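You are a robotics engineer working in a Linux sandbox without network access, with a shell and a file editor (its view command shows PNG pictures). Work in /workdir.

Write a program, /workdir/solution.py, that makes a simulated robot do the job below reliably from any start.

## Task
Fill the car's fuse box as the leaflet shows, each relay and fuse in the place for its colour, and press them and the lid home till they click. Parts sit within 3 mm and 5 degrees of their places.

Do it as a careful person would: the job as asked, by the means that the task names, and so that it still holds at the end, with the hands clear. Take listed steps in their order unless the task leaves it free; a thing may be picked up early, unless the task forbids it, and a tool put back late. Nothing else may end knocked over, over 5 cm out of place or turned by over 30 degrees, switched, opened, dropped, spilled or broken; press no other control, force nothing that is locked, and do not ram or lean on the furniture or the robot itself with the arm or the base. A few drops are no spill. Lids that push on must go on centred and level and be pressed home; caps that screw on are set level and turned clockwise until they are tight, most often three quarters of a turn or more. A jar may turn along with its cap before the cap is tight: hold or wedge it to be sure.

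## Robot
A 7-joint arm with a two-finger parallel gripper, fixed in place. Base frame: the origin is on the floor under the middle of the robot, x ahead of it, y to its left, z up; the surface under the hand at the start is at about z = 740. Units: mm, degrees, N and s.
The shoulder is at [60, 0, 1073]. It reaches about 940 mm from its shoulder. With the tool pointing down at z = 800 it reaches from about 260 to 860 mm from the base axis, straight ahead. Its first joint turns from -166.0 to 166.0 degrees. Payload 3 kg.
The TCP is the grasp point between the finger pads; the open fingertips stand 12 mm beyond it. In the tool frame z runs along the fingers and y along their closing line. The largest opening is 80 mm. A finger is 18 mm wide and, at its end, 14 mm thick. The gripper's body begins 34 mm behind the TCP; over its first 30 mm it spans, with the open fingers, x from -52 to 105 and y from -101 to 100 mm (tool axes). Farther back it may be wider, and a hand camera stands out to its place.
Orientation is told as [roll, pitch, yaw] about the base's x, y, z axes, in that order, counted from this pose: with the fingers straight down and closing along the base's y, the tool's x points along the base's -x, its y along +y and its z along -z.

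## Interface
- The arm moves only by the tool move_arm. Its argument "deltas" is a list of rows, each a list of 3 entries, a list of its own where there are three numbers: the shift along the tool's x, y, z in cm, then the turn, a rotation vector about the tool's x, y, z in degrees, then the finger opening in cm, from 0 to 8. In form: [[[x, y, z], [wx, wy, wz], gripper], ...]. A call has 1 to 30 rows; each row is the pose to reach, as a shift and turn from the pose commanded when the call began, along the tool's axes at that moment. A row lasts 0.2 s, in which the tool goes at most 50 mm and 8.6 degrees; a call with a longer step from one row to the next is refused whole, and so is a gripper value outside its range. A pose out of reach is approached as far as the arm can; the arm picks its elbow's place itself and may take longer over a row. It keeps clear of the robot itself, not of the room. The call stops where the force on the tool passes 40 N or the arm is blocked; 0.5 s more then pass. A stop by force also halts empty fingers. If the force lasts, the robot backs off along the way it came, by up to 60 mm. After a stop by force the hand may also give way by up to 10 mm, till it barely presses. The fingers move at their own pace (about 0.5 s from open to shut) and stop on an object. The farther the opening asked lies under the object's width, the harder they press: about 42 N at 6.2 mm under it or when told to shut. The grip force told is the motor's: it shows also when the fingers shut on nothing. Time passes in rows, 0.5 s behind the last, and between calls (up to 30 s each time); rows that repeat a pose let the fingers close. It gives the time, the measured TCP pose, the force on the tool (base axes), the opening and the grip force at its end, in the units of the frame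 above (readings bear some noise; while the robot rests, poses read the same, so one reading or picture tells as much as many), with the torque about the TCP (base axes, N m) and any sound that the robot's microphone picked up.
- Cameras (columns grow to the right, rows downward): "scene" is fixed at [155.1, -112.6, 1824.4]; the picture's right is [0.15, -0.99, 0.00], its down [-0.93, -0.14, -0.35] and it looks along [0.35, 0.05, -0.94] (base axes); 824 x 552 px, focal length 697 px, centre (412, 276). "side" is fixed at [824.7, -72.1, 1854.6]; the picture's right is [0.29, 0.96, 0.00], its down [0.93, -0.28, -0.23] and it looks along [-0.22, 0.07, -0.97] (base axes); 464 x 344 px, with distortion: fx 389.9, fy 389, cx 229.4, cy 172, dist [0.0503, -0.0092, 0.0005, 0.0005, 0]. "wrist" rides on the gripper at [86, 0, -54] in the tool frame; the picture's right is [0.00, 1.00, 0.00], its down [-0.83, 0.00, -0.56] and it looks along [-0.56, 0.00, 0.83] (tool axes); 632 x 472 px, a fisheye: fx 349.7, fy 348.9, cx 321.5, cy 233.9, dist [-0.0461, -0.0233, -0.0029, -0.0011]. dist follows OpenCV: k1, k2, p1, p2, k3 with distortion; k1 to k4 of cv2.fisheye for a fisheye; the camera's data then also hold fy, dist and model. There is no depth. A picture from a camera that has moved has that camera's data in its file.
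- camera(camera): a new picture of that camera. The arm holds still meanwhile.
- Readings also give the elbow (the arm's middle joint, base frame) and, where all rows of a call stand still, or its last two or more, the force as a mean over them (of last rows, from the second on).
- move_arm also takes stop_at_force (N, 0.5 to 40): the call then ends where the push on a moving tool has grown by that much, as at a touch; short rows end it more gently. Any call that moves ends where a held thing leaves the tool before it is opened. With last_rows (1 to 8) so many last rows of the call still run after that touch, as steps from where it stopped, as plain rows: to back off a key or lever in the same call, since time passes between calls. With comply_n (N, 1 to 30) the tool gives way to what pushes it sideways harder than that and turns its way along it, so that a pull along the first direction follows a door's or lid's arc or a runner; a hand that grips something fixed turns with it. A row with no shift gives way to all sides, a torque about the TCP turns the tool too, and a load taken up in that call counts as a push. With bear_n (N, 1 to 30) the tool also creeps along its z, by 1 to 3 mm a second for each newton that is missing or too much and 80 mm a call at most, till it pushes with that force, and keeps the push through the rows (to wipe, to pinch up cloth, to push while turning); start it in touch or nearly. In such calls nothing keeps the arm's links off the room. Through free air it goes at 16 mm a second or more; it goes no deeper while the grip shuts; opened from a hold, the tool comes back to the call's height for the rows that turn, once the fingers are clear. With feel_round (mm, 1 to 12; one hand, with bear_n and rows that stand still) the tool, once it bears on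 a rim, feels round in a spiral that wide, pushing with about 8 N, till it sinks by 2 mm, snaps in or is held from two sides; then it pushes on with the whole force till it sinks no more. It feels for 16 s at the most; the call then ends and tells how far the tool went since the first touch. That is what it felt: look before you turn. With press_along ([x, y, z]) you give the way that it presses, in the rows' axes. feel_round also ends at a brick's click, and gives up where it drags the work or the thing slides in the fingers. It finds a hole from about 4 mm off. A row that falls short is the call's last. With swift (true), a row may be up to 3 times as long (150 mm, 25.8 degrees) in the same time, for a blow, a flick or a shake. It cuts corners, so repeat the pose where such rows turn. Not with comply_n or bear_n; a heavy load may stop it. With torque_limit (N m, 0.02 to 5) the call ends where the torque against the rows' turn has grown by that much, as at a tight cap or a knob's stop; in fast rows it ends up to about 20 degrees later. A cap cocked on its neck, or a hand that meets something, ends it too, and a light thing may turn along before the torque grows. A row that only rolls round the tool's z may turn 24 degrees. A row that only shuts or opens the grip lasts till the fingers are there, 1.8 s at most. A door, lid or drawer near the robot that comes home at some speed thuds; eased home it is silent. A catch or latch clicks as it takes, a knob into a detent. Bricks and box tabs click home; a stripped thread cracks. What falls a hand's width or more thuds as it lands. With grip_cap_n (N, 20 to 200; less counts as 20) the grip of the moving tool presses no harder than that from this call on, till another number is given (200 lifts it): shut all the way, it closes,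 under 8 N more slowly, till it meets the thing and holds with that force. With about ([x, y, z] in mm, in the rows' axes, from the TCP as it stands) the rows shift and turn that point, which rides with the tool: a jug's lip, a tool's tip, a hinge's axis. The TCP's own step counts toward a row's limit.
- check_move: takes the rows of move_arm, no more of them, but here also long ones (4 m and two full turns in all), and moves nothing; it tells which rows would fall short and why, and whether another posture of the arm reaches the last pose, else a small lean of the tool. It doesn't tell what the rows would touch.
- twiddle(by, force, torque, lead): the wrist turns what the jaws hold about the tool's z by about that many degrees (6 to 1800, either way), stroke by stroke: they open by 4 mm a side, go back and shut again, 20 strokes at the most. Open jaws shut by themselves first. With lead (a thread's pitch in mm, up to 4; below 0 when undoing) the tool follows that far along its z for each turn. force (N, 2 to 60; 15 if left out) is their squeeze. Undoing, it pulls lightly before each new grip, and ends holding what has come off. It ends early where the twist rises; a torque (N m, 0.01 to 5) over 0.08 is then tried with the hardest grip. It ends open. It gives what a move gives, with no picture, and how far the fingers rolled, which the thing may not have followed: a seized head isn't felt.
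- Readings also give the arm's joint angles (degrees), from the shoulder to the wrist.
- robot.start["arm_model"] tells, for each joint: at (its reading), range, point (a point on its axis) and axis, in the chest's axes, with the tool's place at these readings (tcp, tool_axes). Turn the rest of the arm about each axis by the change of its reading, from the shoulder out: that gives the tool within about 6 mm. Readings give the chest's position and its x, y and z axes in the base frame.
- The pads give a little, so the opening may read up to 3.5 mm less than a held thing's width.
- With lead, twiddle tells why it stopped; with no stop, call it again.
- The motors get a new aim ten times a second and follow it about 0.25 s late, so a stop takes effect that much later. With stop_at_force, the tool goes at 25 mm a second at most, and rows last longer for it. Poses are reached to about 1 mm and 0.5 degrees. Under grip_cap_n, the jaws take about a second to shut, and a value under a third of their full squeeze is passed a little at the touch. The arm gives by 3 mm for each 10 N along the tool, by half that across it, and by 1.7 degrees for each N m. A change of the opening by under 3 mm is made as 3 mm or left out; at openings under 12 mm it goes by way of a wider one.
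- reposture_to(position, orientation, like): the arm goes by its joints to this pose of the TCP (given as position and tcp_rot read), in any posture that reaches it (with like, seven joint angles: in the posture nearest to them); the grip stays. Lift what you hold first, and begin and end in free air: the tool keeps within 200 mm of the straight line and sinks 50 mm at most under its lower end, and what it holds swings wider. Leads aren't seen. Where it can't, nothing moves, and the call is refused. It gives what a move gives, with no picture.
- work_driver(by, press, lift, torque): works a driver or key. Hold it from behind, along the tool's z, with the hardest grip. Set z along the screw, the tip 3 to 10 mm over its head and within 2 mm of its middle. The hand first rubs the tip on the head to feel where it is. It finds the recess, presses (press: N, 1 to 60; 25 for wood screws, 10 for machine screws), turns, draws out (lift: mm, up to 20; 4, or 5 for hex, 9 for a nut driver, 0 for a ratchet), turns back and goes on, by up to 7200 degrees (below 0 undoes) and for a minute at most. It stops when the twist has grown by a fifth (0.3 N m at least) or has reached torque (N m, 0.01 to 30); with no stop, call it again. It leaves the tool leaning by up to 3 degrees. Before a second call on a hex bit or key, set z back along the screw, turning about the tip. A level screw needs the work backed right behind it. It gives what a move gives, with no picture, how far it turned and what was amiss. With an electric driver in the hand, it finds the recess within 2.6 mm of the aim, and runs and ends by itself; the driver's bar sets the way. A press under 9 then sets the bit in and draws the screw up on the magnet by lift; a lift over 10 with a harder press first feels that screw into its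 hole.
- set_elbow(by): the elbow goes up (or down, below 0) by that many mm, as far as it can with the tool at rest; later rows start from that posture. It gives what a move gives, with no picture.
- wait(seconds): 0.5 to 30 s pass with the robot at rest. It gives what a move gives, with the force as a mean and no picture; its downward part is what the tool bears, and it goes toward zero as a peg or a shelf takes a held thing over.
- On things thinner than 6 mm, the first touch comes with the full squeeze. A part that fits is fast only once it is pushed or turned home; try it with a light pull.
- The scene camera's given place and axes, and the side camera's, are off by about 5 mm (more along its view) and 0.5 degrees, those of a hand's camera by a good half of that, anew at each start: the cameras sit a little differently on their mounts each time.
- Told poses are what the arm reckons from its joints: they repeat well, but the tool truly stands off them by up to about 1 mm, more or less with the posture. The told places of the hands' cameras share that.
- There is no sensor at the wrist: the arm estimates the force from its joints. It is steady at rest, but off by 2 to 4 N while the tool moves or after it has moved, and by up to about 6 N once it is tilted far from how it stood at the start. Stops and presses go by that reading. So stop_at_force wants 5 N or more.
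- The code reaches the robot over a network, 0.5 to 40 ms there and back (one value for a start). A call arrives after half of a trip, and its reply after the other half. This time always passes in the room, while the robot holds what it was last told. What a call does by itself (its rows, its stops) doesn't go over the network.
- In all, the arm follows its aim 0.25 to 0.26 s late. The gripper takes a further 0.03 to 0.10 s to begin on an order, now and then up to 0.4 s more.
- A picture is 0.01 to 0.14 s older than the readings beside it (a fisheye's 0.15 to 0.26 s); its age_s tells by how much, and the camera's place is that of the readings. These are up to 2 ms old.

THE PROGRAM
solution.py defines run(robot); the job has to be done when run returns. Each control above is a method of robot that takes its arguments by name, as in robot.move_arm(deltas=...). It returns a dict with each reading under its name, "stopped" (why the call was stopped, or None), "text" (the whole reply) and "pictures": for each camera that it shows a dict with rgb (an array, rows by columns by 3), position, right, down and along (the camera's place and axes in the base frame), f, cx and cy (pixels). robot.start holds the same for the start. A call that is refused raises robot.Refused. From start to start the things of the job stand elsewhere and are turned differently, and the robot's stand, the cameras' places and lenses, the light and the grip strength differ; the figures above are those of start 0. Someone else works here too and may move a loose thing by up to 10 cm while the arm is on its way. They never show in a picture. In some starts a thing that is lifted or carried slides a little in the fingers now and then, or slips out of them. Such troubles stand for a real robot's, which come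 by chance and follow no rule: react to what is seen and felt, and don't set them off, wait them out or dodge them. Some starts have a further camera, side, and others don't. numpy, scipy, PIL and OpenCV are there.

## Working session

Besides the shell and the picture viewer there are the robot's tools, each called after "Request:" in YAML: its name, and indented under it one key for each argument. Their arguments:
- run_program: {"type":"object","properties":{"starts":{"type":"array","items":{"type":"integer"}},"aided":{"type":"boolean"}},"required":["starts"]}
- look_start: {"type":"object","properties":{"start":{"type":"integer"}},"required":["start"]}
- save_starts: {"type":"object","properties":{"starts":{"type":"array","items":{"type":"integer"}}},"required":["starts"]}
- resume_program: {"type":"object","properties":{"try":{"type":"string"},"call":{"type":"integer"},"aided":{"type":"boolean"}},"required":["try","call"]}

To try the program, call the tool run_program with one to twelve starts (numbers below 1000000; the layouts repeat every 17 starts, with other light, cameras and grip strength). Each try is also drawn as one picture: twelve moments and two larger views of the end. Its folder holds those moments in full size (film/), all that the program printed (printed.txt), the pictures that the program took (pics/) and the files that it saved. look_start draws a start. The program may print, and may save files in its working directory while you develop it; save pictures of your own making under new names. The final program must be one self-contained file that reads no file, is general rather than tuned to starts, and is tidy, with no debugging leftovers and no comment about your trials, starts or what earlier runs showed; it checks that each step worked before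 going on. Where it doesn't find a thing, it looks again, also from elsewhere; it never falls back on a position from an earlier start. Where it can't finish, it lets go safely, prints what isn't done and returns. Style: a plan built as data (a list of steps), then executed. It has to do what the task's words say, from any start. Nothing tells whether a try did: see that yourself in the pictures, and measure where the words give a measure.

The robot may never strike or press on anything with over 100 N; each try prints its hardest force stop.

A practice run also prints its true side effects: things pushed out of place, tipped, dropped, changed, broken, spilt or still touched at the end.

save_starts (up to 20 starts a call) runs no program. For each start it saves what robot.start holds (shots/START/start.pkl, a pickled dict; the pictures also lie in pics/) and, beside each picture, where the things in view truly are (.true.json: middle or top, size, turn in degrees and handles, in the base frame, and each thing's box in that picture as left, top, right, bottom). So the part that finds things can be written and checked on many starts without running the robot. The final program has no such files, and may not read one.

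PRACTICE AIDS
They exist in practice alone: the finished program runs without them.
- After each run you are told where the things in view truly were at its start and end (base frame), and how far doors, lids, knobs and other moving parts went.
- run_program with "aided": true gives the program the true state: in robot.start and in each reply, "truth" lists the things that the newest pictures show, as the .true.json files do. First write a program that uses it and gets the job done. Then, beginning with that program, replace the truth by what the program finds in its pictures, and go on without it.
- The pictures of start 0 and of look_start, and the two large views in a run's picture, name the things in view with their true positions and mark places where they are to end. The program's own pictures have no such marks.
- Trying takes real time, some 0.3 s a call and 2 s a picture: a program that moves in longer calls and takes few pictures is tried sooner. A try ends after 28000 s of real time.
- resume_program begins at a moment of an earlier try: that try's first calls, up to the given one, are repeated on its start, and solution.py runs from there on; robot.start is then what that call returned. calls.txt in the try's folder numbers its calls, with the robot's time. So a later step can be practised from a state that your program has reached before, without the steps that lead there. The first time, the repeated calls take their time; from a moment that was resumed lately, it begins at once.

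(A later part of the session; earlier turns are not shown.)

```bash
cd /workdir; cat src/00_head.py src/10_geometry.py src/20_arm.py
```

```text
"""Fill a car's fuse box as its leaflet shows and close it with the lid."""
from contextlib import contextmanager
from copy import copy
from dataclasses import dataclass, field, replace
from itertools import combinations, product

import cv2
import numpy as np
from scipy import fft, ndimage, optimize
from scipy.spatial.transform import Rotation
# ---------------------------------------------------------------- geometry

TABLE = 740.0
SHOULDER = np.array([60.0, 0.0, 1073.0])
UP = np.array([0.0, 0.0, 1.0])
FINGERS_DOWN = np.diag([-1.0, 1.0, -1.0])


def turn(axis, degrees):
    """Rotation matrix (or a stack of them) about a base axis: 'x', 'y' or 'z'."""
    angle = np.radians(degrees)
    i, j, k = {"x": (1, 2, 0), "y": (2, 0, 1), "z": (0, 1, 2)}[axis]
    matrix = np.zeros(np.shape(angle) + (3, 3))
    matrix[..., i, i] = matrix[..., j, j] = np.cos(angle)
    matrix[..., j, i] = np.sin(angle)
    matrix[..., i, j] = -np.sin(angle)
    matrix[..., k, k] = 1.0
    return matrix


def spin(vector):
    """Rotation matrix of a rotation vector in degrees."""
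    return Rotation.from_rotvec(vector, degrees=True).as_matrix()


def turn_between(first, second):
    """Rotation vector in degrees from one orientation to another, in the axes of the first."""
    return Rotation.from_matrix(np.swapaxes(first, -1, -2) @ second).as_rotvec(degrees=True)


def norm(vector):
    return np.linalg.norm(vector, axis=-1)


def unit(vector):
    return vector / np.maximum(norm(vector), 1e-9)[..., None]


def dot(a, b):
    return np.sum(a * b, axis=-1)


def heading(vector):
    return np.degrees(np.arctan2(vector[..., 1], vector[..., 0]))


def level(degrees):
    """The level unit vector with this heading."""
    return turn("z", degrees)[..., 0]


def wrap(degrees, middle=0.0):
    return (degrees - middle + 180.0) % 360.0 - 180.0 + middle


def azimuth(point):
    return heading(point - SHOULDER)


def reach(point):
    return norm((point - SHOULDER)[..., :2])


@dataclass(frozen=True)
class Pose:
    """A place and an orientation; both may be stacks."""
    p: np.ndarray
    R: np.ndarray

    def __matmul__(self, other):
        return Pose(self.p + (self.R @ other.p[..., None])[..., 0], self.R @ other.R)

    def __getitem__(self, index):
        return Pose(self.p[index], self.R[index])

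    def inverse(self):
        back = np.swapaxes(self.R, -1, -2)
        return Pose(-(back @ self.p[..., None])[..., 0], back)

    def apply(self, points):
        points = np.asarray(points, float)
        return points @ np.swapaxes(self.R, -1, -2) + (self.p if self.p.ndim == 1 else self.p[..., None, :])

    def shifted(self, shift):
        return Pose(self.p + shift, self.R)

    def backed(self, distance):
        return Pose(self.p - distance * self.R[..., 2], self.R)

    @property
    def yaw(self):
        return heading(self.R[..., 0])


def stack(poses):
    return Pose(np.array([pose.p for pose in poses]), np.array([pose.R for pose in poses]))


def flat_pose(x, y, yaw, z=TABLE):
    return Pose(np.array([x, y, z], float), turn("z", yaw))


def hand_turn(yaw, pitch=0.0, roll=0.0):
    """Tool orientation; a positive pitch lifts the camera's side of the hand."""
    return turn("z", yaw) @ turn("x", roll) @ turn("y", pitch) @ FINGERS_DOWN


def hand_angles(R):
    """Yaw, pitch and roll that hand_turn makes this orientation of."""
    yaw, roll, pitch = Rotation.from_matrix(R @ FINGERS_DOWN).as_euler("ZXY", degrees=True).T
    return yaw, pitch, roll


def corners(low, high):
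    return np.array(list(product(*zip(low, high))), float)


def entry(origins, rays, low, high):
    """How far along each ray it enters an upright block; infinite where it misses."""
    inverse = 1 / np.where(np.abs(rays) < 1e-9, 1e-9, rays)
    first, second = (low - origins) * inverse, (high - origins) * inverse
    near, far = np.minimum(first, second).max(axis=-1), np.maximum(first, second).min(axis=-1)
    return np.where((near < far) & (far > 0), near, np.inf)


def block(size, x=0.0, y=0.0, z=0.0):
    """Low and high corner of a block whose underside has its middle at x, y, z."""
    half = np.array([size[0] / 2, size[1] / 2, 0.0])
    return np.array([x, y, z]) - half, np.array([x, y, z + size[2]]) + half
# ---------------------------------------------------------------- the arm

UPPER_ARM, FOREARM, ELBOW_OFFSET, WRIST_OFFSET, HAND_LENGTH = 316.0, 384.0, 82.5, 88.0, 207.4


class Setback(Exception):
    """A step went otherwise than planned; it may be tried again after a new look."""


class Moved(Setback):
    """The table is no longer as it was seen."""


class Stuck(Setback):
    """No move has been found that would bring the step forward."""


def log(*items):
    print(*[round(float(x), 2) if isinstance(x, (float, np.floating)) else x for x in items], file=LOG, flush=True)


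LOG = open("log.txt", "a")
np.set_printoptions(precision=2, suppress=True, linewidth=200, legacy="1.25")


@dataclass
class Posture:
    """The arm with its elbow up: the wrist's place, the stretch to spare and the angles from the forearm on."""
    wrist: np.ndarray
    slack: np.ndarray
    angles: np.ndarray
    settled: np.ndarray


def posture(pose):
    """The angles are the forearm's heading and dip and the three joints of the wrist."""
    upper, fore = np.hypot(UPPER_ARM, ELBOW_OFFSET), np.hypot(FOREARM, ELBOW_OFFSET)
    along = pose.R[..., 2]
    flange = pose.p - HAND_LENGTH * along
    forearm = level(azimuth(flange))
    for _ in range(6):
        offset = unit(forearm - dot(forearm, along)[..., None] * along)
        wrist = flange - WRIST_OFFSET * offset
        span, bearing = norm(wrist - SHOULDER), azimuth(wrist)
        cosine = np.clip((span ** 2 + fore ** 2 - upper ** 2) / (2 * span * fore), -1, 1)
        dip = np.arccos(cosine) + np.arctan2(ELBOW_OFFSET, FOREARM) - np.arcsin((wrist[..., 2] - SHOULDER[2]) / span)
        forearm = np.cos(dip)[..., None] * level(bearing) - np.sin(dip)[..., None] * UP
    left = level(bearing + 90)
    twist = np.degrees(np.arctan2(dot(along, left), dot(along, np.cross(left, forearm))))
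    bend = np.degrees(np.arccos(np.clip(dot(forearm, along), -1, 1)))
    last = wrap(np.degrees(np.arctan2(dot(forearm, pose.R[..., 1]), -dot(forearm, pose.R[..., 0]))), -45.0)
    settled = dot(unit(forearm - dot(forearm, along)[..., None] * along), offset) > 0.995
    return Posture(wrist, upper + fore - span, np.stack([bearing, np.degrees(dip), twist, bend, last], axis=-1), settled)


def strain(hands):
    """A cost for poses near the limits of the arm; infinite beyond them."""
    arm = posture(hands)
    twist, bend, last = np.abs(arm.angles[..., 2]), arm.angles[..., 3], np.abs(arm.angles[..., 4] + 45)
    cost = 0.02 * np.maximum(0, 25 - arm.slack) + 0.01 * np.maximum(0, last - 125) + 0.015 * np.maximum(0, twist - 100)
    within = (arm.slack > 5) & (arm.slack < 470) & (twist < 155) & (bend > 12) & (bend < 165) & (last < 155)
    return np.where(within & arm.settled, cost, np.inf)


def within_reach(poses):
    """The poses, drawn toward the robot as far as need be."""
    return poses.shifted(-1.1 * np.maximum(0, 4 - posture(poses).slack)[..., None] * level(azimuth(poses.p)))


def sweep(start, goal):
    """Poses of a swing round the robot, both ends included, in which the wrist's joints turn evenly."""
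    first, last = (np.array([reach(pose.p), azimuth(pose.p), pose.p[2], *posture(pose).angles]) for pose in (start, goal))
    r, bearing, z, *angles = np.linspace(first, last, 400).T
    places = SHOULDER + r[:, None] * level(bearing)
    places[:, 2] = z
    R = np.eye(3)
    for axis, angle in zip("zyxyxy", angles + [90.0]):
        R = R @ turn(axis, angle)
    steps = np.maximum(norm(np.diff(places, axis=0)) / 32, norm(turn_between(R[:-1], R[1:])) / 6.8)
    progress = np.append(0, np.cumsum(steps + 1e-6))
    rows = np.rint(np.interp(np.linspace(0, progress[-1], int(progress[-1]) + 2), progress, np.arange(400)))
    return Pose(places, R)[rows.astype(int)]


def straight(start, goal, step=30.0):
    """Poses along the straight way from the start to the goal."""
    rotation = turn_between(start.R, goal.R)
    count = int(max(1, np.ceil(norm(goal.p - start.p) / step), np.ceil(norm(rotation) / 7.5)))
    return [Pose(start.p + (goal.p - start.p) * k, start.R @ spin(rotation * k))
            for k in np.arange(1, count + 1) / count]


def ramp(needs, slope):
    """The lowest profile over these needs that changes by no more than slope from row to row."""
    rows = np.arange(len(needs))
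    return np.max(needs - slope * np.abs(rows[:, None] - rows), axis=1)


class Arm:
    """Moves the tool and keeps track of the pose that was commanded."""

    def __init__(self, robot):
        self.robot = robot
        self.reading = robot.start
        self.aim = self.pose
        self.opening = 80.0
        self.sounds = []

    @property
    def pose(self):
        told = Rotation.from_euler("xyz", self.reading["tcp_rot"], degrees=True).as_matrix()
        return Pose(np.array(self.reading["position"], float), told @ FINGERS_DOWN)

    @property
    def force(self):
        return np.array(self.reading["wrist_force"], float)

    @property
    def width(self):
        return float(self.reading["grip_width"])

    def _rows(self, poses):
        return [[(self.aim.R.T @ (pose.p - self.aim.p) / 10).tolist(),
                 turn_between(self.aim.R, pose.R).tolist(), self.opening / 10] for pose in poses]

    def follow(self, poses, **options):
        """Run through the poses, one to a row; False if the robot stopped on the way."""
        while poses:
            count = 1
            while (count < min(30, len(poses))
                   and norm(turn_between(self.aim.R, poses[count].R)) < 165):
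                count += 1
            batch, poses = poses[:count], poses[count:]
            self.reading = self.robot.move_arm(deltas=self._rows(batch), **options)
            if self.reading.get("heard"):
                self.sounds.append(str(self.reading["heard"]))
            if self.reading["stopped"] or any(key.startswith("out of reach") for key in self.reading):
                if not self.reading["stopped"]:
                    log("reach", [(k, v) for k, v in self.reading.items() if k.startswith("out of")], self.reading["joint angles"], posture(batch[-1]).angles.round())
                self.aim = self.pose
                return False
            self.aim = batch[-1]
        return True

    def line(self, goal, step=30.0, **options):
        return self.follow(straight(self.aim, goal, step), **options)

    def settle(self, goal, tolerance=0.25):
        """Bring the measured pose onto the goal, which the arm alone misses by a millimetre."""
        for _ in range(5):
            miss, askew = goal.p - self.pose.p, turn_between(self.pose.R, goal.R)
            if norm(miss[:2]) < tolerance and abs(miss[2]) < 2 * tolerance and norm(askew) < 0.5:
                break
            if not self.line(Pose(self.aim.p + 0.8 * miss, self.aim.R @ spin(0.7 * askew))):
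                return False
        return True

    @property
    def elbow_drift(self):
        """How far the elbow has strayed to a side of the upright plane through shoulder and wrist."""
        return dot(self.reading["elbow"] - SHOULDER, level(azimuth(posture(self.pose).wrist) + 90))

    def raise_elbow(self):
        if abs(self.elbow_drift) > 50:
            before = self.elbow_drift, self.reading["joint angles"], posture(self.pose).angles.round()
            self.reading = self.robot.set_elbow(by=300)
            log("elbow", *before, self.elbow_drift, self.reading["joint angles"])

    def grip(self, opening, force=200.0):
        self.opening = float(np.clip(opening, 0, 80))
        self.follow([self.aim] * (2 if force > 100 else 8), grip_cap_n=force)
```

```bash
cd /workdir; cat src/80_job.py
```

```text
# ---------------------------------------------------------------- the job

# Rounded edges make a held part seem farther from the camera than it is (mm), and the pockets'
# inner edges make the box seem shifted toward the row that the camera is over (per mm off its middle).
PART_BIAS, POCKET_BIAS = 0.8, 0.02


def squeezed(item, pose, width):
    """Where a thing comes to lie in the tool frame as the fingers close on it down to this width."""
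    body = corners(*HANDLE) if item.name == "lid" else item.kind.corners
    axis = np.argmax(np.abs(pose.R[1]))
    askew = np.cross(pose.R[:, axis] * np.sign(pose.R[1, axis]), [0, 1, 0])
    turns = spin(np.outer(np.linspace(1, 0, 21), np.degrees(np.arcsin(norm(askew))) * unit(askew))) @ pose.R
    spans = turns[:, 1] @ body.T
    k = np.argmin(np.abs(np.ptp(spans, axis=1) - width - 0.8) + 0.02 * np.arange(21))
    middle = pose.apply(body.mean(axis=0)) if item.name == "lid" else pose.p
    place = middle - turns[k] @ pose.inverse().apply(middle)
    place[1] = -(spans[k].max() + spans[k].min()) / 2
    return Pose(place, turns[k])


class Job:
    """The moves that handle things. Each step is called again until it says that it is done."""

    def __init__(self, robot, parts):
        self.arm = Arm(robot)
        self.scene = Scene(self.arm, parts)
        self.in_work = None
        self.stale = True

    # ---- small moves

    def study(self, target, plan, height=170.0):
        """Two pictures of a target: one from aside, then one between the open fingers over the planned grasp."""
        scene = self.scene
        self.arm.grip(56)
        if plan is None:
            first = scene.look_close(target, [], height)
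            return [first, scene.look_close(target, [first.hand], height)]
        above = within_reach(plan.hand.shifted(50 * upward(plan.hand.R)).backed(25))
        first = scene.look_close(target, [above], height)
        with scene.trying(plan.hand):
            scene.travel(above)
        return [first, scene.look()]

    def line_up(self, goal):
        if norm(goal.p - self.arm.aim.p) > 70 or norm(turn_between(self.arm.aim.R, goal.R)) > 10:
            self.scene.travel(goal)
        else:
            self.scene.move(straight(self.arm.aim, goal, 15))
        self.arm.settle(goal)

    def ease(self, goal):
        """Come gently onto the goal; gives how far above it the hand met something.

        The force is only an estimate, so a touch counts once it has been felt twice at the same height."""
        arm, short = self.arm, np.inf
        aim = Pose(goal.p + arm.aim.p - arm.pose.p, arm.aim.R @ arm.pose.R.T @ goal.R)
        for force in (8, 9, 10, 11):
            if arm.line(aim, 2.0, stop_at_force=force):
                return 0.0
            if self.scene.held is not None and arm.width < 5:
                raise Setback(f"the {self.scene.held.name} has slipped out")
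            before, short = short, max(0.01, arm.pose.p[2] - goal.p[2])
            log("  touch", force, short, arm.force)
            if before - short < 2 or short < 1:
                break
        return short

    def lower(self, goal, distance=30.0):
        self.line_up(goal.shifted(distance * upward(goal.R)))
        return self.ease(goal)

    def rise(self, distance=35.0):
        aim = self.arm.aim
        self.scene.move(straight(aim, within_reach(aim.shifted(distance * upward(aim.R))), 8))

    def take(self, item, grasp):
        """Close the hand on a part or the lid and lift it."""
        arm, scene = self.arm, self.scene
        arm.grip(grasp.opening)
        with scene.trying(grasp.hand):
            short = self.lower(grasp.hand)
            log("take", item.name, grasp.force, grasp.cost, np.array(hand_angles(grasp.hand.R)).round(),
                "short", short, "off", arm.pose.p - grasp.hand.p)
            if short > 2.5:
                raise Setback(f"the hand met something beside the {item.name}")
            arm.grip(0, grasp.force)
            log("  width", arm.width, "for", grasp.width, arm.force)
            if arm.width < 5:
                arm.grip(grasp.opening)
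                raise (Moved if item is scene.lid else Setback)(f"the fingers missed the {item.name}")
            scene.held, scene.in_hand = item, squeezed(item, arm.pose.inverse() @ item.pose, arm.width)
            self.rise()

    def let_go(self, opening):
        scene = self.scene
        scene.held.pose = self.arm.pose @ scene.in_hand
        scene.held = None
        self.arm.grip(opening)
        self.rise()

    def bottomed(self):
        """Whether it is the fingertips that bear on the box rather than the held part."""
        tips = Relief.fingers(self.arm.pose, self.arm.width)
        return self.scene.held is not self.scene.lid and tips[:, 2].min() < BOX_TOP + 1.0

    def regrip(self):
        """Take a part that stands in its pocket a little higher."""
        arm, scene = self.arm, self.scene
        arm.line(Pose(arm.pose.p + 0.5 * UP, arm.aim.R), 2.0)
        place = arm.pose @ scene.in_hand
        arm.grip(arm.width + 7)
        arm.line(arm.aim.shifted(3 * UP), 1.5)
        arm.grip(0)
        scene.in_hand = arm.pose.inverse() @ place
        log("  regrip", arm.width)

    def press(self, home, lead_in):
        """Push the held thing down to its home, working it round if it catches; True once it has clicked."""
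        arm, start = self.arm, self.arm.aim
        if self.ease(home.shifted(lead_in * UP)) > 0.5:
            log("  met", arm.pose.p - home.p, arm.force)
            self.scene.move(straight(arm.aim, start, 6))
            return False
        arm.settle(home.shifted(lead_in * UP))
        heard, idle = len(arm.sounds), arm.force[2]
        down = -(UP + 0.2 * level(azimuth(home.p)))

        def clicked():
            return any("snap" in sound or "click" in sound for sound in arm.sounds[heard:])

        def push(limit):
            while not clicked() and (force := arm.force[2] - idle) < limit and arm.aim.p[2] > home.p[2] - 19:
                way = down if force > 4 else 0.2 * (home.p - arm.pose.p) * [1, 1, 0] - UP
                step = np.clip(0.3 * (limit + 3 - force), 1.2, 2.4) * way
                if not arm.line(arm.aim.shifted(step), 1.2):
                    break
                log("    push", arm.pose.p - home.p, arm.force)

        push(23)
        for radius, limit in ((1.5, 28), (2.8, 32)):
            if not clicked() and arm.width > 5 and self.bottomed():
                self.regrip()
                push(23)
            if not clicked() and arm.width > 5:
                middle = arm.aim.shifted(-4.5 * down)
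                arm.follow([middle] + [middle.shifted(radius * level(angle)) for angle in range(0, 391, 30)] + [middle])
                push(limit)
        log("  press", arm.pose.p - home.p, arm.force, arm.width, arm.sounds[heard:], arm.reading["stopped"])
        if clicked():
            arm.line(arm.aim.shifted(1.5 * down), 1.0)
        arm.line(Pose(arm.pose.p + 0.5 * UP, arm.aim.R), 2.0)
        if not clicked():
            self.scene.move(straight(arm.aim, start, 4))
        return clicked()

    def put_down(self):
        """Set the held part down on the bare table, however it lies in the fingers."""
        arm, scene = self.arm, self.scene
        hand = plan_free_spot(arm.aim.p, scene.relief(), arm.width + 14, scene.failures)
        if hand is None:
            raise Moved("there is no free place on the table")
        scene.travel(hand.shifted(55 * UP))
        log("put down", self.lower(hand, 45))
        self.let_go(arm.width + 14)

    def recover(self):
        """After a setback: get clear, and note whether the held thing has been lost."""
        arm, scene = self.arm, self.scene
        if scene.held is not None and arm.width < 5:
            item, scene.held = scene.held, None
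            place = (arm.pose @ scene.in_hand).p
            item.pose = Pose(np.append(place[:2], ground(place, scene.standing) + 8), item.pose.R)
            self.stale |= item is scene.lid
        if arm.aim.p[2] < 900:
            arm.line(within_reach(arm.aim.shifted(35 * upward(arm.aim.R))), 8)
        if scene.held is None:
            arm.grip(max(arm.opening, 50))

    # ---- parts

    def seats(self, kind, pocket):
        """The two ways round in which a part sits in a pocket, in the box's frame."""
        return [Pose(np.array([*pocket, kind.seat - TABLE]), turn("z", yaw)) for yaw in (0, 180)]

    def plan_for(self, part, pocket):
        """The best next move for a loose part: take it by the head, lift it anyhow or drag it."""
        relief = self.scene.relief(without=part)
        seats = [self.scene.box.pose @ seat for seat in self.seats(part.kind, pocket)]
        head = plan_head_grasp(part, relief, seats, self.scene.failures)
        if head and head.cost < 3.0:
            return head
        lift = plan_lift(part, relief, self.scene.failures)
        drag = None if lift and lift.cost < 1.5 else plan_drag(part, relief, self.scene.failures)
        plans = [replace(plan, cost=plan.cost + extra)
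                 for plan, extra in ((head, -2.0), (lift, 0.0), (drag, 0.4 + 1.5 * part.drags)) if plan]
        return min(plans, key=lambda plan: plan.cost, default=None)

    def pick(self, part, pocket):
        scene = self.scene
        scene.locate(part, self.study(part.pose.p, self.plan_for(part, pocket)))
        plan = self.plan_for(part, pocket)
        if plan is None:
            raise Stuck(f"there is no way to get at the {part.name}")
        if isinstance(plan, Drag):
            self.drag(part, plan)
        else:
            self.take(part, plan)

    def drag(self, part, plan):
        arm = self.arm
        arm.grip(0)
        self.scene.failures.append(plan.hand)
        part.drags += 1
        short = self.lower(plan.hand.shifted(-7 * UP))
        log("drag", part.name, plan.cost, plan.shift, np.array(hand_angles(plan.hand.R)).round(), "short", short)
        if 0 < short < 13:
            start = arm.aim.shifted(-3 * UP)
            arm.line(start, 1.0)
            sink = max(0.0, part.pose.p[2] - part.kind.half[0] - TABLE) if abs(part.pose.R[2, 0]) > 0.7 else 0.0
            arm.line(start.shifted(plan.shift - min(sink, 4) * UP), 4.0, stop_at_force=14)
            log("  dragged", arm.pose.p - start.p, arm.force, arm.reading["stopped"])
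            part.pose = part.pose.shifted(0.9 * (arm.pose.p - start.p) * [1, 1, 0])
        self.rise()
        arm.grip(50)

    def lay(self, part):
        """Set the held part down on the lid, from where the hand can take it by the head."""
        arm, scene = self.arm, self.scene

        def plan():
            relief, rests = scene.relief(), scene.lid.pose @ berths(part.kind)
            return plan_lay(part.kind, scene.in_hand, arm.width, rests, berth_costs(rests, relief), relief)

        if release := plan():
            scene.travel(release.hand.shifted(45 * UP))
            scene.check_things([scene.measure_held()], scene.lid.pose.p)
            release = plan()
        if release is None:
            return self.put_down()
        short = self.lower(release.hand, 16)
        log("lay", part.name, release.cost, np.array(hand_angles(release.hand.R)).round(), "short", short)
        self.let_go(release.opening)

    def insert(self, part, pocket):
        """Push the held part into its pocket, or lay it down if the hand holds it the wrong way for that."""
        arm, scene = self.arm, self.scene
        seats = self.seats(part.kind, pocket)
        clear = BOX_TOP + 7 - (part.kind.seat - part.kind.tip)
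        offset = 0.8 * level(137.0 * part.misses) * (part.misses > 1)

        def way_in():
            return plan_seating(part.kind, scene.in_hand, arm.width, [scene.box.pose @ seat for seat in seats], scene.relief())

        def home(box):
            seat = box @ seats[way]
            hand = Pose(seat.p, turn("z", seat.yaw)) @ scene.in_hand.inverse()
            return hand.shifted(-PART_BIAS * level(hand.yaw) - POCKET_BIAS * pocket[1] * box.R[:, 1] + offset)

        if abs(np.ptp(scene.in_hand.apply(part.kind.corners)[:, 1]) - arm.width - 1) > 4:
            return self.put_down()
        if (way := way_in()) is not None:
            scene.inspect(home(scene.box.pose).shifted((clear + 25) * UP))
        if (way := way_in()) is None:
            return self.lay(part)
        scene.travel(home(scene.box.pose).shifted((clear + 12) * UP))
        self.line_up(home(scene.box.pose).shifted(clear * UP))
        view = scene.look()
        goal = home(scene.sight_box(view))
        if scene.has_slid(view):
            raise Setback(f"the {part.name} has slid in the fingers")
        self.line_up(goal.shifted(clear * UP))
        log("insert", part.name, np.array(hand_angles(goal.R)).round(), goal.p)
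        if not self.press(goal, 12.0):
            part.misses += 1
            raise Setback(f"the {part.name} did not click")
        self.let_go(arm.width + 8)
        scene.seated[part] = seats[way]

    # ---- the steps

    def fit(self, kind, colour, pocket):
        scene = self.scene
        if scene.held is not None:
            self.insert(scene.held, pocket)
        else:
            if self.in_work is None or self.in_work.pose is None:
                found = [part for part in scene.loose if (part.kind, part.colour) == (kind, colour) and part.pose]
                if not found:
                    raise Moved(f"no {colour} {kind.name} is to be seen")
                self.in_work = min(found, key=lambda part: getattr(self.plan_for(part, pocket), "cost", np.inf))
            self.pick(self.in_work, pocket)
        if self.in_work in scene.seated:
            self.in_work = None
            return True
        return False

    def take_lid(self):
        scene = self.scene

        def plan():
            grasp = plan_lid_grasp(scene.lid, scene.relief(), self.scene.failures)
            if grasp is None:
                raise Moved("the lid's handle is out of reach")
            return grasp

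        views = self.study(scene.lid.pose.apply(LID_HEIGHT * UP), plan(), 200.0)
        scene.check_things(views, scene.lid.pose.p)
        scene.lid.pose, quality = fit_shape(LID, scene.lid.pose, views, ANYHOW, (3, 2, 1.2))
        log("lid", quality, scene.lid.pose.p, scene.lid.pose.R[2])
        if quality < 0.24:
            raise Moved("the lid is not where it was")
        self.take(scene.lid, plan())

    def park_lid(self):
        scene = self.scene
        if scene.held is None:
            self.take_lid()

        def plan():
            hand = plan_station(scene.box, [part for part in scene.loose if part.pose], scene.relief(), scene.in_hand, self.scene.failures)
            if hand is None:
                raise Moved("there is no free place for the lid")
            return hand

        scene.measure_held()
        hand = plan()
        station = hand @ scene.in_hand
        scene.travel(hand.shifted(30 * UP))
        scene.measure_held()
        hand = station @ scene.in_hand.inverse()
        short = self.lower(hand.shifted(-3 * UP), 20)
        log("park", station.p, station.yaw, "short", short)
        if short > 8:
            self.scene.failures.append(hand)
            raise Setback("the lid met something where it was to stand")
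        self.let_go(30)
        scene.lid.pose = flat_pose(*scene.lid.pose.p[:2], scene.lid.pose.yaw)
        return True

    def close_lid(self):
        arm, scene = self.arm, self.scene
        if scene.held is None:
            self.take_lid()
        box = scene.box.pose
        for attempt in range(5):
            homes = stack([flat_pose(*box.p[:2], box.yaw + flip, box.p[2] + 31) for flip in (0, 180)]) @ scene.in_hand.inverse()
            home = homes[np.argmin(strain(homes) + 0.001 * np.abs(posture(homes).angles[:, 4]))]
            above = home.shifted(48 * UP)
            settled = attempt and norm(above.p - arm.pose.p) < 2.5 and norm(turn_between(arm.pose.R, above.R)) < 1.5
            if not attempt:
                scene.travel(above.shifted(10 * UP))
            self.line_up(above)
            if settled:
                break
            box = scene.sight_box(scene.measure_held())
        log("close", home.p)
        if not self.press(home, 10.0):
            raise Setback("the lid did not click")
        self.let_go(30)
        return True

    def withdraw(self):
        self.arm.grip(80)
        self.rise(120)
        return True

    def empty_hand(self):
        if self.scene.held is not None:
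            self.park_lid() if self.scene.held is self.scene.lid else self.put_down()
        return True

    def carry_out(self, step):
        """Work at a step through its setbacks; False if it will not succeed."""
        self.in_work, setbacks, in_a_row = self.scene.held, 0, 0
        for _ in range(26):
            try:
                if self.stale:
                    if self.scene.held is not None and self.scene.held is self.scene.lid:
                        self.park_lid()
                    self.scene.survey()
                    self.stale = False
                if step.action(self, *step.arguments):
                    return True
                in_a_row = 0
            except Setback as setback:
                log("!!!!!", setback, self.arm.pose.p, self.arm.force, self.arm.elbow_drift)
                setbacks, in_a_row = setbacks + 1, in_a_row + 1
                self.stale |= isinstance(setback, Moved) or in_a_row % 4 == 0
                self.recover()
                if setbacks > 10 or isinstance(setback, Stuck) and setbacks > 1:
                    print(f"Cannot {step.title}: {setback}.")
                    break
        return False


@dataclass(frozen=True)
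class Step:
    """One step of the plan; those of the same stage may be taken in any order."""
    stage: int
    title: str
    action: object
    arguments: tuple = ()


RELAYS = ["white", "black", "blue", "black", "green"]
FUSES = ["blue", "orange", "yellow", "green", "yellow", "red", "green", "orange"]
FILLING = ([(RELAY, colour, pocket) for colour, pocket in zip(RELAYS, RELAY_POCKETS)]
           + [(FUSE, colour, pocket) for colour, pocket in zip(FUSES, FUSE_POCKETS)])
PLAN = ([Step(0, "stand the lid on the table as a rest", Job.park_lid)]
        + [Step(1 if kind is RELAY else 2, f"press the {colour} {kind.name} home", Job.fit, (kind, colour, pocket))
           for kind, colour, pocket in FILLING]
        + [Step(3, "press the lid home", Job.close_lid), Step(4, "take the hand away", Job.withdraw)])
LET_GO = Step(0, "set down what the hand holds", Job.empty_hand)


def run(robot):
    job = Job(robot, [Part(kind, colour) for kind, colour, _ in FILLING])
    todo, put_off = list(PLAN), set()
    while todo:
        step = todo[0]
        log("=====", step.title)
        if job.carry_out(step):
            todo.pop(0)
        elif job.carry_out(LET_GO) and step not in put_off:
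            put_off.add(step)
            todo.sort(key=lambda other: (other.stage, other is step))
        else:
            break
    print("Not done: " + "; ".join(step.title for step in todo) if todo else "Done.")
```

```bash
cd /workdir; cat src/70_scene.py
```

```text
# ---------------------------------------------------------------- keeping track of the table

SURVEY = ((480, (-28, 0, 28)), (680, (36, 12, -12, -36)), (400, (-55, -25, 25, 55)))


class Scene:
    """What is known of the things on the table, and the moves that only serve to see them."""

    def __init__(self, arm, parts):
        self.arm = arm
        self.parts = parts
        self.seated = {}
        self.things = {}
        self.mount = Pose(np.zeros(3), np.eye(3))
        self.wood = self.around = None
        self.held = self.in_hand = None
        self.failures = []
        self.barren = []
        self.berth = 14.0

    @property
    def box(self):
        return self.things["box"]

    @property
    def lid(self):
        return self.things["lid"]

    @property
    def standing(self):
        return [thing for thing in self.things.values() if thing is not self.held]

    @property
    def loose(self):
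        return [part for part in self.parts if part not in self.seated and part is not self.held]

    def relief(self, without=None):
        for part, seat in self.seated.items():
            part.pose = self.box.pose @ seat
        return Relief(self.around, [item for item in list(self.things.values()) + self.parts
                                    if item not in (without, self.held) and item.pose is not None])

    def load(self):
        """Points of the held thing in the tool frame."""
        if self.held is None:
            return np.zeros((0, 3))
        return self.in_hand.apply(np.vstack([surface(low, high, 20) for low, high in self.held.blocks]))

    def move(self, poses, **options):
        if not self.arm.follow(poses, **options):
            raise Setback(f"the arm stopped on its way ({self.arm.reading['stopped'] or 'out of reach'})")

    @contextmanager
    def trying(self, hand):
        """Shun this pose of the hand from now on if the moves with it go wrong."""
        try:
            yield
        except Setback:
            self.failures.append(hand)
            raise

    def travel(self, goal, relief=None):
        """Swing over to the goal, as high above the things and as far from the walls as need be."""
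        arm = self.arm
        path = sweep(arm.aim, goal)
        if self.around is not None:
            relief = relief or self.relief()
            gaps = self.around.wall_gaps(relief.bulk(path, arm.width, self.load()))
            for outward, gap in zip(self.around.outward, gaps.T):
                path = path.shifted(-ramp(np.maximum(0, self.berth + 14 - gap), 14)[:, None] * outward)
            lack = np.maximum(0, self.berth - relief.room(relief.bulk(path, arm.width, self.load())))
            path = path.shifted((ramp(path.p[:, 2] + lack, 14) - path.p[:, 2])[:, None] * UP)
        path = within_reach(path)
        poses = straight(arm.aim, path[0], 18) if norm(path.p[0] - arm.aim.p) > 0.5 else []
        for k in range(1, len(path.p)):
            poses += straight(path[k - 1], path[k], 46)
        if norm(path.p[-1] - goal.p) > 0.1:
            poses += straight(path[-1], goal, 12)
        arm.raise_elbow()
        try:
            with self.trying(goal):
                self.move(poses)
        except Setback:
            self.berth = min(self.berth + 12, 50)
            raise
        arm.raise_elbow()

    def look(self):
        self.move([self.arm.aim])
        view = View(self.arm.robot.camera(camera="wrist")["pictures"]["wrist"], self.arm.pose, self.arm.width)
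        view.camera = view.told @ self.mount
        return view

    def look_down(self, place, yaw):
        """A picture from high above with this place of the table near its middle."""
        goal = within_reach(Pose(np.append((place - 50 * level(yaw))[:2], 1030.0), hand_turn(yaw)))
        if self.arm.aim.p[2] < 1000 and self.around is None:
            self.move(straight(self.arm.aim, within_reach(Pose(np.append(self.arm.aim.p[:2], 1030.0), self.arm.aim.R))))
        if self.around is not None:
            goal = goal.shifted(-np.maximum(0, 40 - self.around.wall_gaps(Relief.body(goal))) @ self.around.outward)
        self.travel(goal)
        return self.look()

    def look_close(self, target, hands, height=170.0):
        """A picture of the target from nearby, from another side than these hands see it from."""
        relief = self.relief()
        goal = plan_view(target, self.arm.aim, relief, self.arm.width, self.load(), self.standing,
                         [hand.apply(CAMERA_ON_HAND) for hand in hands], height, self.failures)
        if goal is None:
            return self.look_down(target, azimuth(target))
        self.travel(goal, relief)
        return self.look()

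    def first_bearing(self):
        """The direction in which to look for the box."""
        if "box" in self.things:
            return azimuth(self.box.pose.p)
        bearing = azimuth(self.arm.aim.p)
        views = [View(self.arm.robot.camera(camera="scene")["pictures"]["scene"])]
        pose, quality = search_shape(BOX, views, SHOULDER + 450 * level(bearing), 560)
        return azimuth(pose.p) if quality > 0.4 else bearing

    def find_things(self, views, middle):
        """The box and the stands, as far as the pictures show them."""
        found = {}
        for name, shape, needed in FIXTURES:
            pose, quality = search_shape(shape, views, middle, 600, list(found.values()))
            if name in self.things and (pose is None or norm(pose.p - self.things[name].pose.p) > 140):
                near = search_shape(shape, views, self.things[name].pose.p, 140, list(found.values()))
                pose, quality = near if near[1] + 0.25 > quality else (pose, quality)
            log("found", name, pose and pose.p, pose and pose.yaw, quality)
            if quality > needed:
                found[name] = Thing(name, shape, pose)
        return found

    def survey(self):
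        """Look over the whole table afresh."""
        if self.held is None:
            self.arm.grip(80)
        bearing = self.first_bearing()
        rounds = [[SHOULDER + r * level(bearing + swing) for swing in swings] for r, swings in SURVEY]
        views, found = [], {}

        def look_round():
            places = sorted(rounds.pop(0), key=lambda place: azimuth(place) * np.sign(bearing - azimuth(self.arm.aim.p)))
            views.extend([self.look_down(place, azimuth(place)) for place in places])

        while rounds and len(found) < len(FIXTURES):
            look_round()
            found = self.find_things(views, SHOULDER + 580 * level(bearing))
        if "box" not in found:
            raise Moved("the box is nowhere to be seen")
        fixtures, middle = list(found.values()), found["box"].pose.p
        stands = sorted((thing.pose.p for thing in fixtures[1:]), key=lambda place: norm(place - self.arm.aim.p))
        for place, swings in zip(stands, ((-55, 10, 75, 140), (140, 75, 10, -55))):
            views += [self.look_down(place, azimuth(place) + swing) for swing in swings]
        self.mount = fit_mount(fixtures, views, self.mount)
        box = found["box"]
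        ways_round = [flat_pose(*box.pose.p[:2], box.pose.yaw + flip) for flip in (0, 180)]
        box.pose, _ = max((fit_shape(BOX, pose, views, ON_TABLE) for pose in ways_round), key=lambda fit: fit[1])
        log("box", box.pose.yaw, [round(fit_shape(BOX, pose, views, ON_TABLE)[1], 2) for pose in ways_round])
        self.mount = fit_mount(fixtures, views, self.mount, (2.5, 1.8, 1.2))
        self.wood = wood_colour(views, middle)
        while "lid" not in found:
            pose, quality = search_shape(LID, views, middle, 650, fixtures, self.wood, Surroundings(views, self.wood, fixtures))
            log("found lid", pose and pose.p, pose and pose.yaw, quality)
            if quality > (0.45 if rounds else 0.25):
                found["lid"] = Thing("lid", LID, pose)
            elif rounds:
                look_round()
            else:
                raise Moved("the lid is nowhere to be seen")
        self.things = found
        self.around = Surroundings(views, self.wood, self.standing)
        for part in self.loose:
            part.pose, part.score = None, 0.0
        self.search(self.loose, views, middle, 620)

    def search(self, wanted, views, middle, radius):
        """Find these parts in the pictures, and look closer at those that stay in doubt."""
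        for closer in (True, True, False):
            known = [part for part in self.parts if part.pose is not None and part not in wanted + [self.held]]
            for part in wanted:
                part.pose, part.score = None, 0.0
            find_parts(wanted, known, views, middle, radius, self.wood, self.standing, self.around, self.barren)
            log("search", [(part.name, part.pose and part.pose.p.round(), round(part.score, 2)) for part in wanted])
            wanted = [part for part in wanted if part.score < SURE]
            doubted = [part.pose.p for part in wanted if part.pose is not None]
            if not closer or not doubted:
                break
            for place in doubted:
                views.append(self.look_close(place, [view.hand for view in views]))

    def check_things(self, views, place):
        """Follow small shifts of the things near this place; a setback if one has gone."""
        for thing in self.standing:
            if norm((thing.pose.p - place)[:2]) < 230:
                others = [other for other in self.standing if other is not thing]
                seen = sum(len(m.index) for view in views if (m := match_edges(thing.shape, thing.pose, view, 1, others)))
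                if seen > 60:
                    pose, quality = fit_shape(thing.shape, thing.pose, views, ON_TABLE, (4, 2, 1.2), others)
                    log("check", thing.name, seen, quality, pose.p - thing.pose.p, wrap(pose.yaw - thing.pose.yaw))
                    if quality < 0.24:
                        raise Moved(f"the {thing.name} is not where it was")
                    thing.pose = pose

    def measure(self, part, views):
        """Fit the part anew in close pictures; False if they do not show it where it was."""
        search = PartSearch(part.kind, part.colour, part.pose.p, views, self.wood, self.standing)
        pose, quality = search.track(part.pose)
        log("measure", part.name, len(search.views), quality, pose.p, pose.p - part.pose.p, pose.R[2])
        if quality < 0.45:
            return False
        part.pose = pose
        return True

    def hunt(self, part):
        """Look for a part round the place where it last was."""
        place, views = part.pose.p, []
        for _ in range(4):
            views.append(self.look_close(place, [view.hand for view in views], 260.0))
        self.check_things(views, place)
        self.search([part], views, place, 190)
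        if part.score < CREDIBLE:
            self.barren.append((part.name, place))
            raise Moved(f"the {part.name} is not near its last place")

    def locate(self, part, views):
        """Bring the part and its neighbours up to date with close pictures; a setback if it has gone."""
        place = part.pose.p
        self.check_things(views, place)
        if not self.measure(part, views):
            self.hunt(part)
            if norm(part.pose.p - place) > 5:
                raise Setback(f"the {part.name} was not where it had been")
        for other in self.loose:
            if other is not part and other.pose is not None and norm(other.pose.p - place) < 60:
                self.measure(other, views)

    def fit_held(self, view):
        """The held thing's pose in the fingers, and how much better it fits than the pose known so far."""
        seen = copy(view)
        seen.camera = view.hand.inverse() @ view.camera
        seen.clear = np.ones_like(view.clear)
        fingers = Thing("hand", Shape(hand_blocks(view.opening + 1.5), step=40), Pose(np.zeros(3), np.eye(3)))
        item, known = self.held, self.in_hand
        freedom = np.array([1.0, 0.5, 1.0, 1.0, 3.0, 1.0])
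        if item is self.lid:
            pose, quality = max((fit_shape(LID, known.shifted(-slide * view.hand.R[2]), [seen], freedom, (4, 3, 2, 1.2), [fingers])
                                 for slide in (0, -3.5, 3.5, 7, 10.5)),
                                key=lambda fit: fit[1] - 0.006 * norm(fit[0].p - known.p))
            log("  held lid", quality, pose.p, pose.p - known.p, turn_between(known.R, pose.R))
            return pose, 0.0
        patch, ray = Patch(seen, known.p, item.colour, self.wood, []), unit(known.p - seen.camera.p)
        depth, across, y, tilt = choices(depth=np.arange(-6, 10.1, 2), across=np.arange(-10, 10.1, 0.7),
                                         y=np.arange(-1.5, 1.6, 0.5), tilt=np.arange(-32, 33, 4))
        trials = Pose(known.p + np.stack([depth, y, across], axis=1) @ [ray, [0, 1, 0], np.cross(ray, [0, 1, 0])],
                      turn("y", tilt) @ known.R)
        scores = patch.score(item.kind, trials, 0) / (7 * item.kind.half.sum()) - 0.006 * np.abs(across) - 0.002 * np.abs(tilt)
        groups = [(depth == 0) & (np.abs(across) < 1.5) & (tilt == 0)] + [depth == value for value in np.unique(depth)]
        fits = [fit_shape(item.shape, trials[np.argmax(scores - ~group)], [seen], freedom, (1.2, 0.8), [fingers])
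                for group in groups]
        merits = [quality - 0.012 * norm(pose.p - known.p) - 0.003 * norm(turn_between(known.R, pose.R))
                  for pose, quality in fits]
        best = int(np.argmax(merits))
        pose, quality = fits[best]
        log("  held", item.name, quality, pose.p, pose.p - known.p, Rotation.from_matrix(pose.R @ known.R.T).as_rotvec(degrees=True), merits[best] - merits[0])
        return pose, merits[best] - merits[0]

    def has_slid(self, view):
        """Whether the held part has clearly left its known pose; depth alone is too uncertain to count."""
        pose, gain = self.fit_held(view)
        across = norm(np.cross(pose.p - self.in_hand.p, unit(self.in_hand.p - CAMERA_ON_HAND)))
        return gain > 0.1 and (across > 1.2 or norm(turn_between(self.in_hand.R, pose.R)) > 4)

    def measure_held(self):
        view = self.look()
        self.in_hand, _ = self.fit_held(view)
        self.held.pose = view.hand @ self.in_hand
        return view

    def inspect(self, hand):
        """Measure the held part against the bare table, close to this pose of the hand."""
        relief = self.relief()
        self.travel(plan_backdrop(hand, self.in_hand.p, relief, self.arm.width, self.load()) or hand, relief)
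        self.measure_held()

    def sight_box(self, view):
        """The box's pose as this one picture shows it, so that the camera's own errors cancel."""
        self.check_things([view], self.box.pose.p)
        hiding = list(self.seated) + [self.held] * (self.held is not None)
        pose, quality = fit_shape(BOX, self.box.pose, [view], np.array([2, 2, 2, 0.3, 0.3, 1]), (2, 1.2, 0.8), hiding)
        log("  box", quality, pose.p - self.box.pose.p, turn_between(self.box.pose.R, pose.R))
        return pose
```

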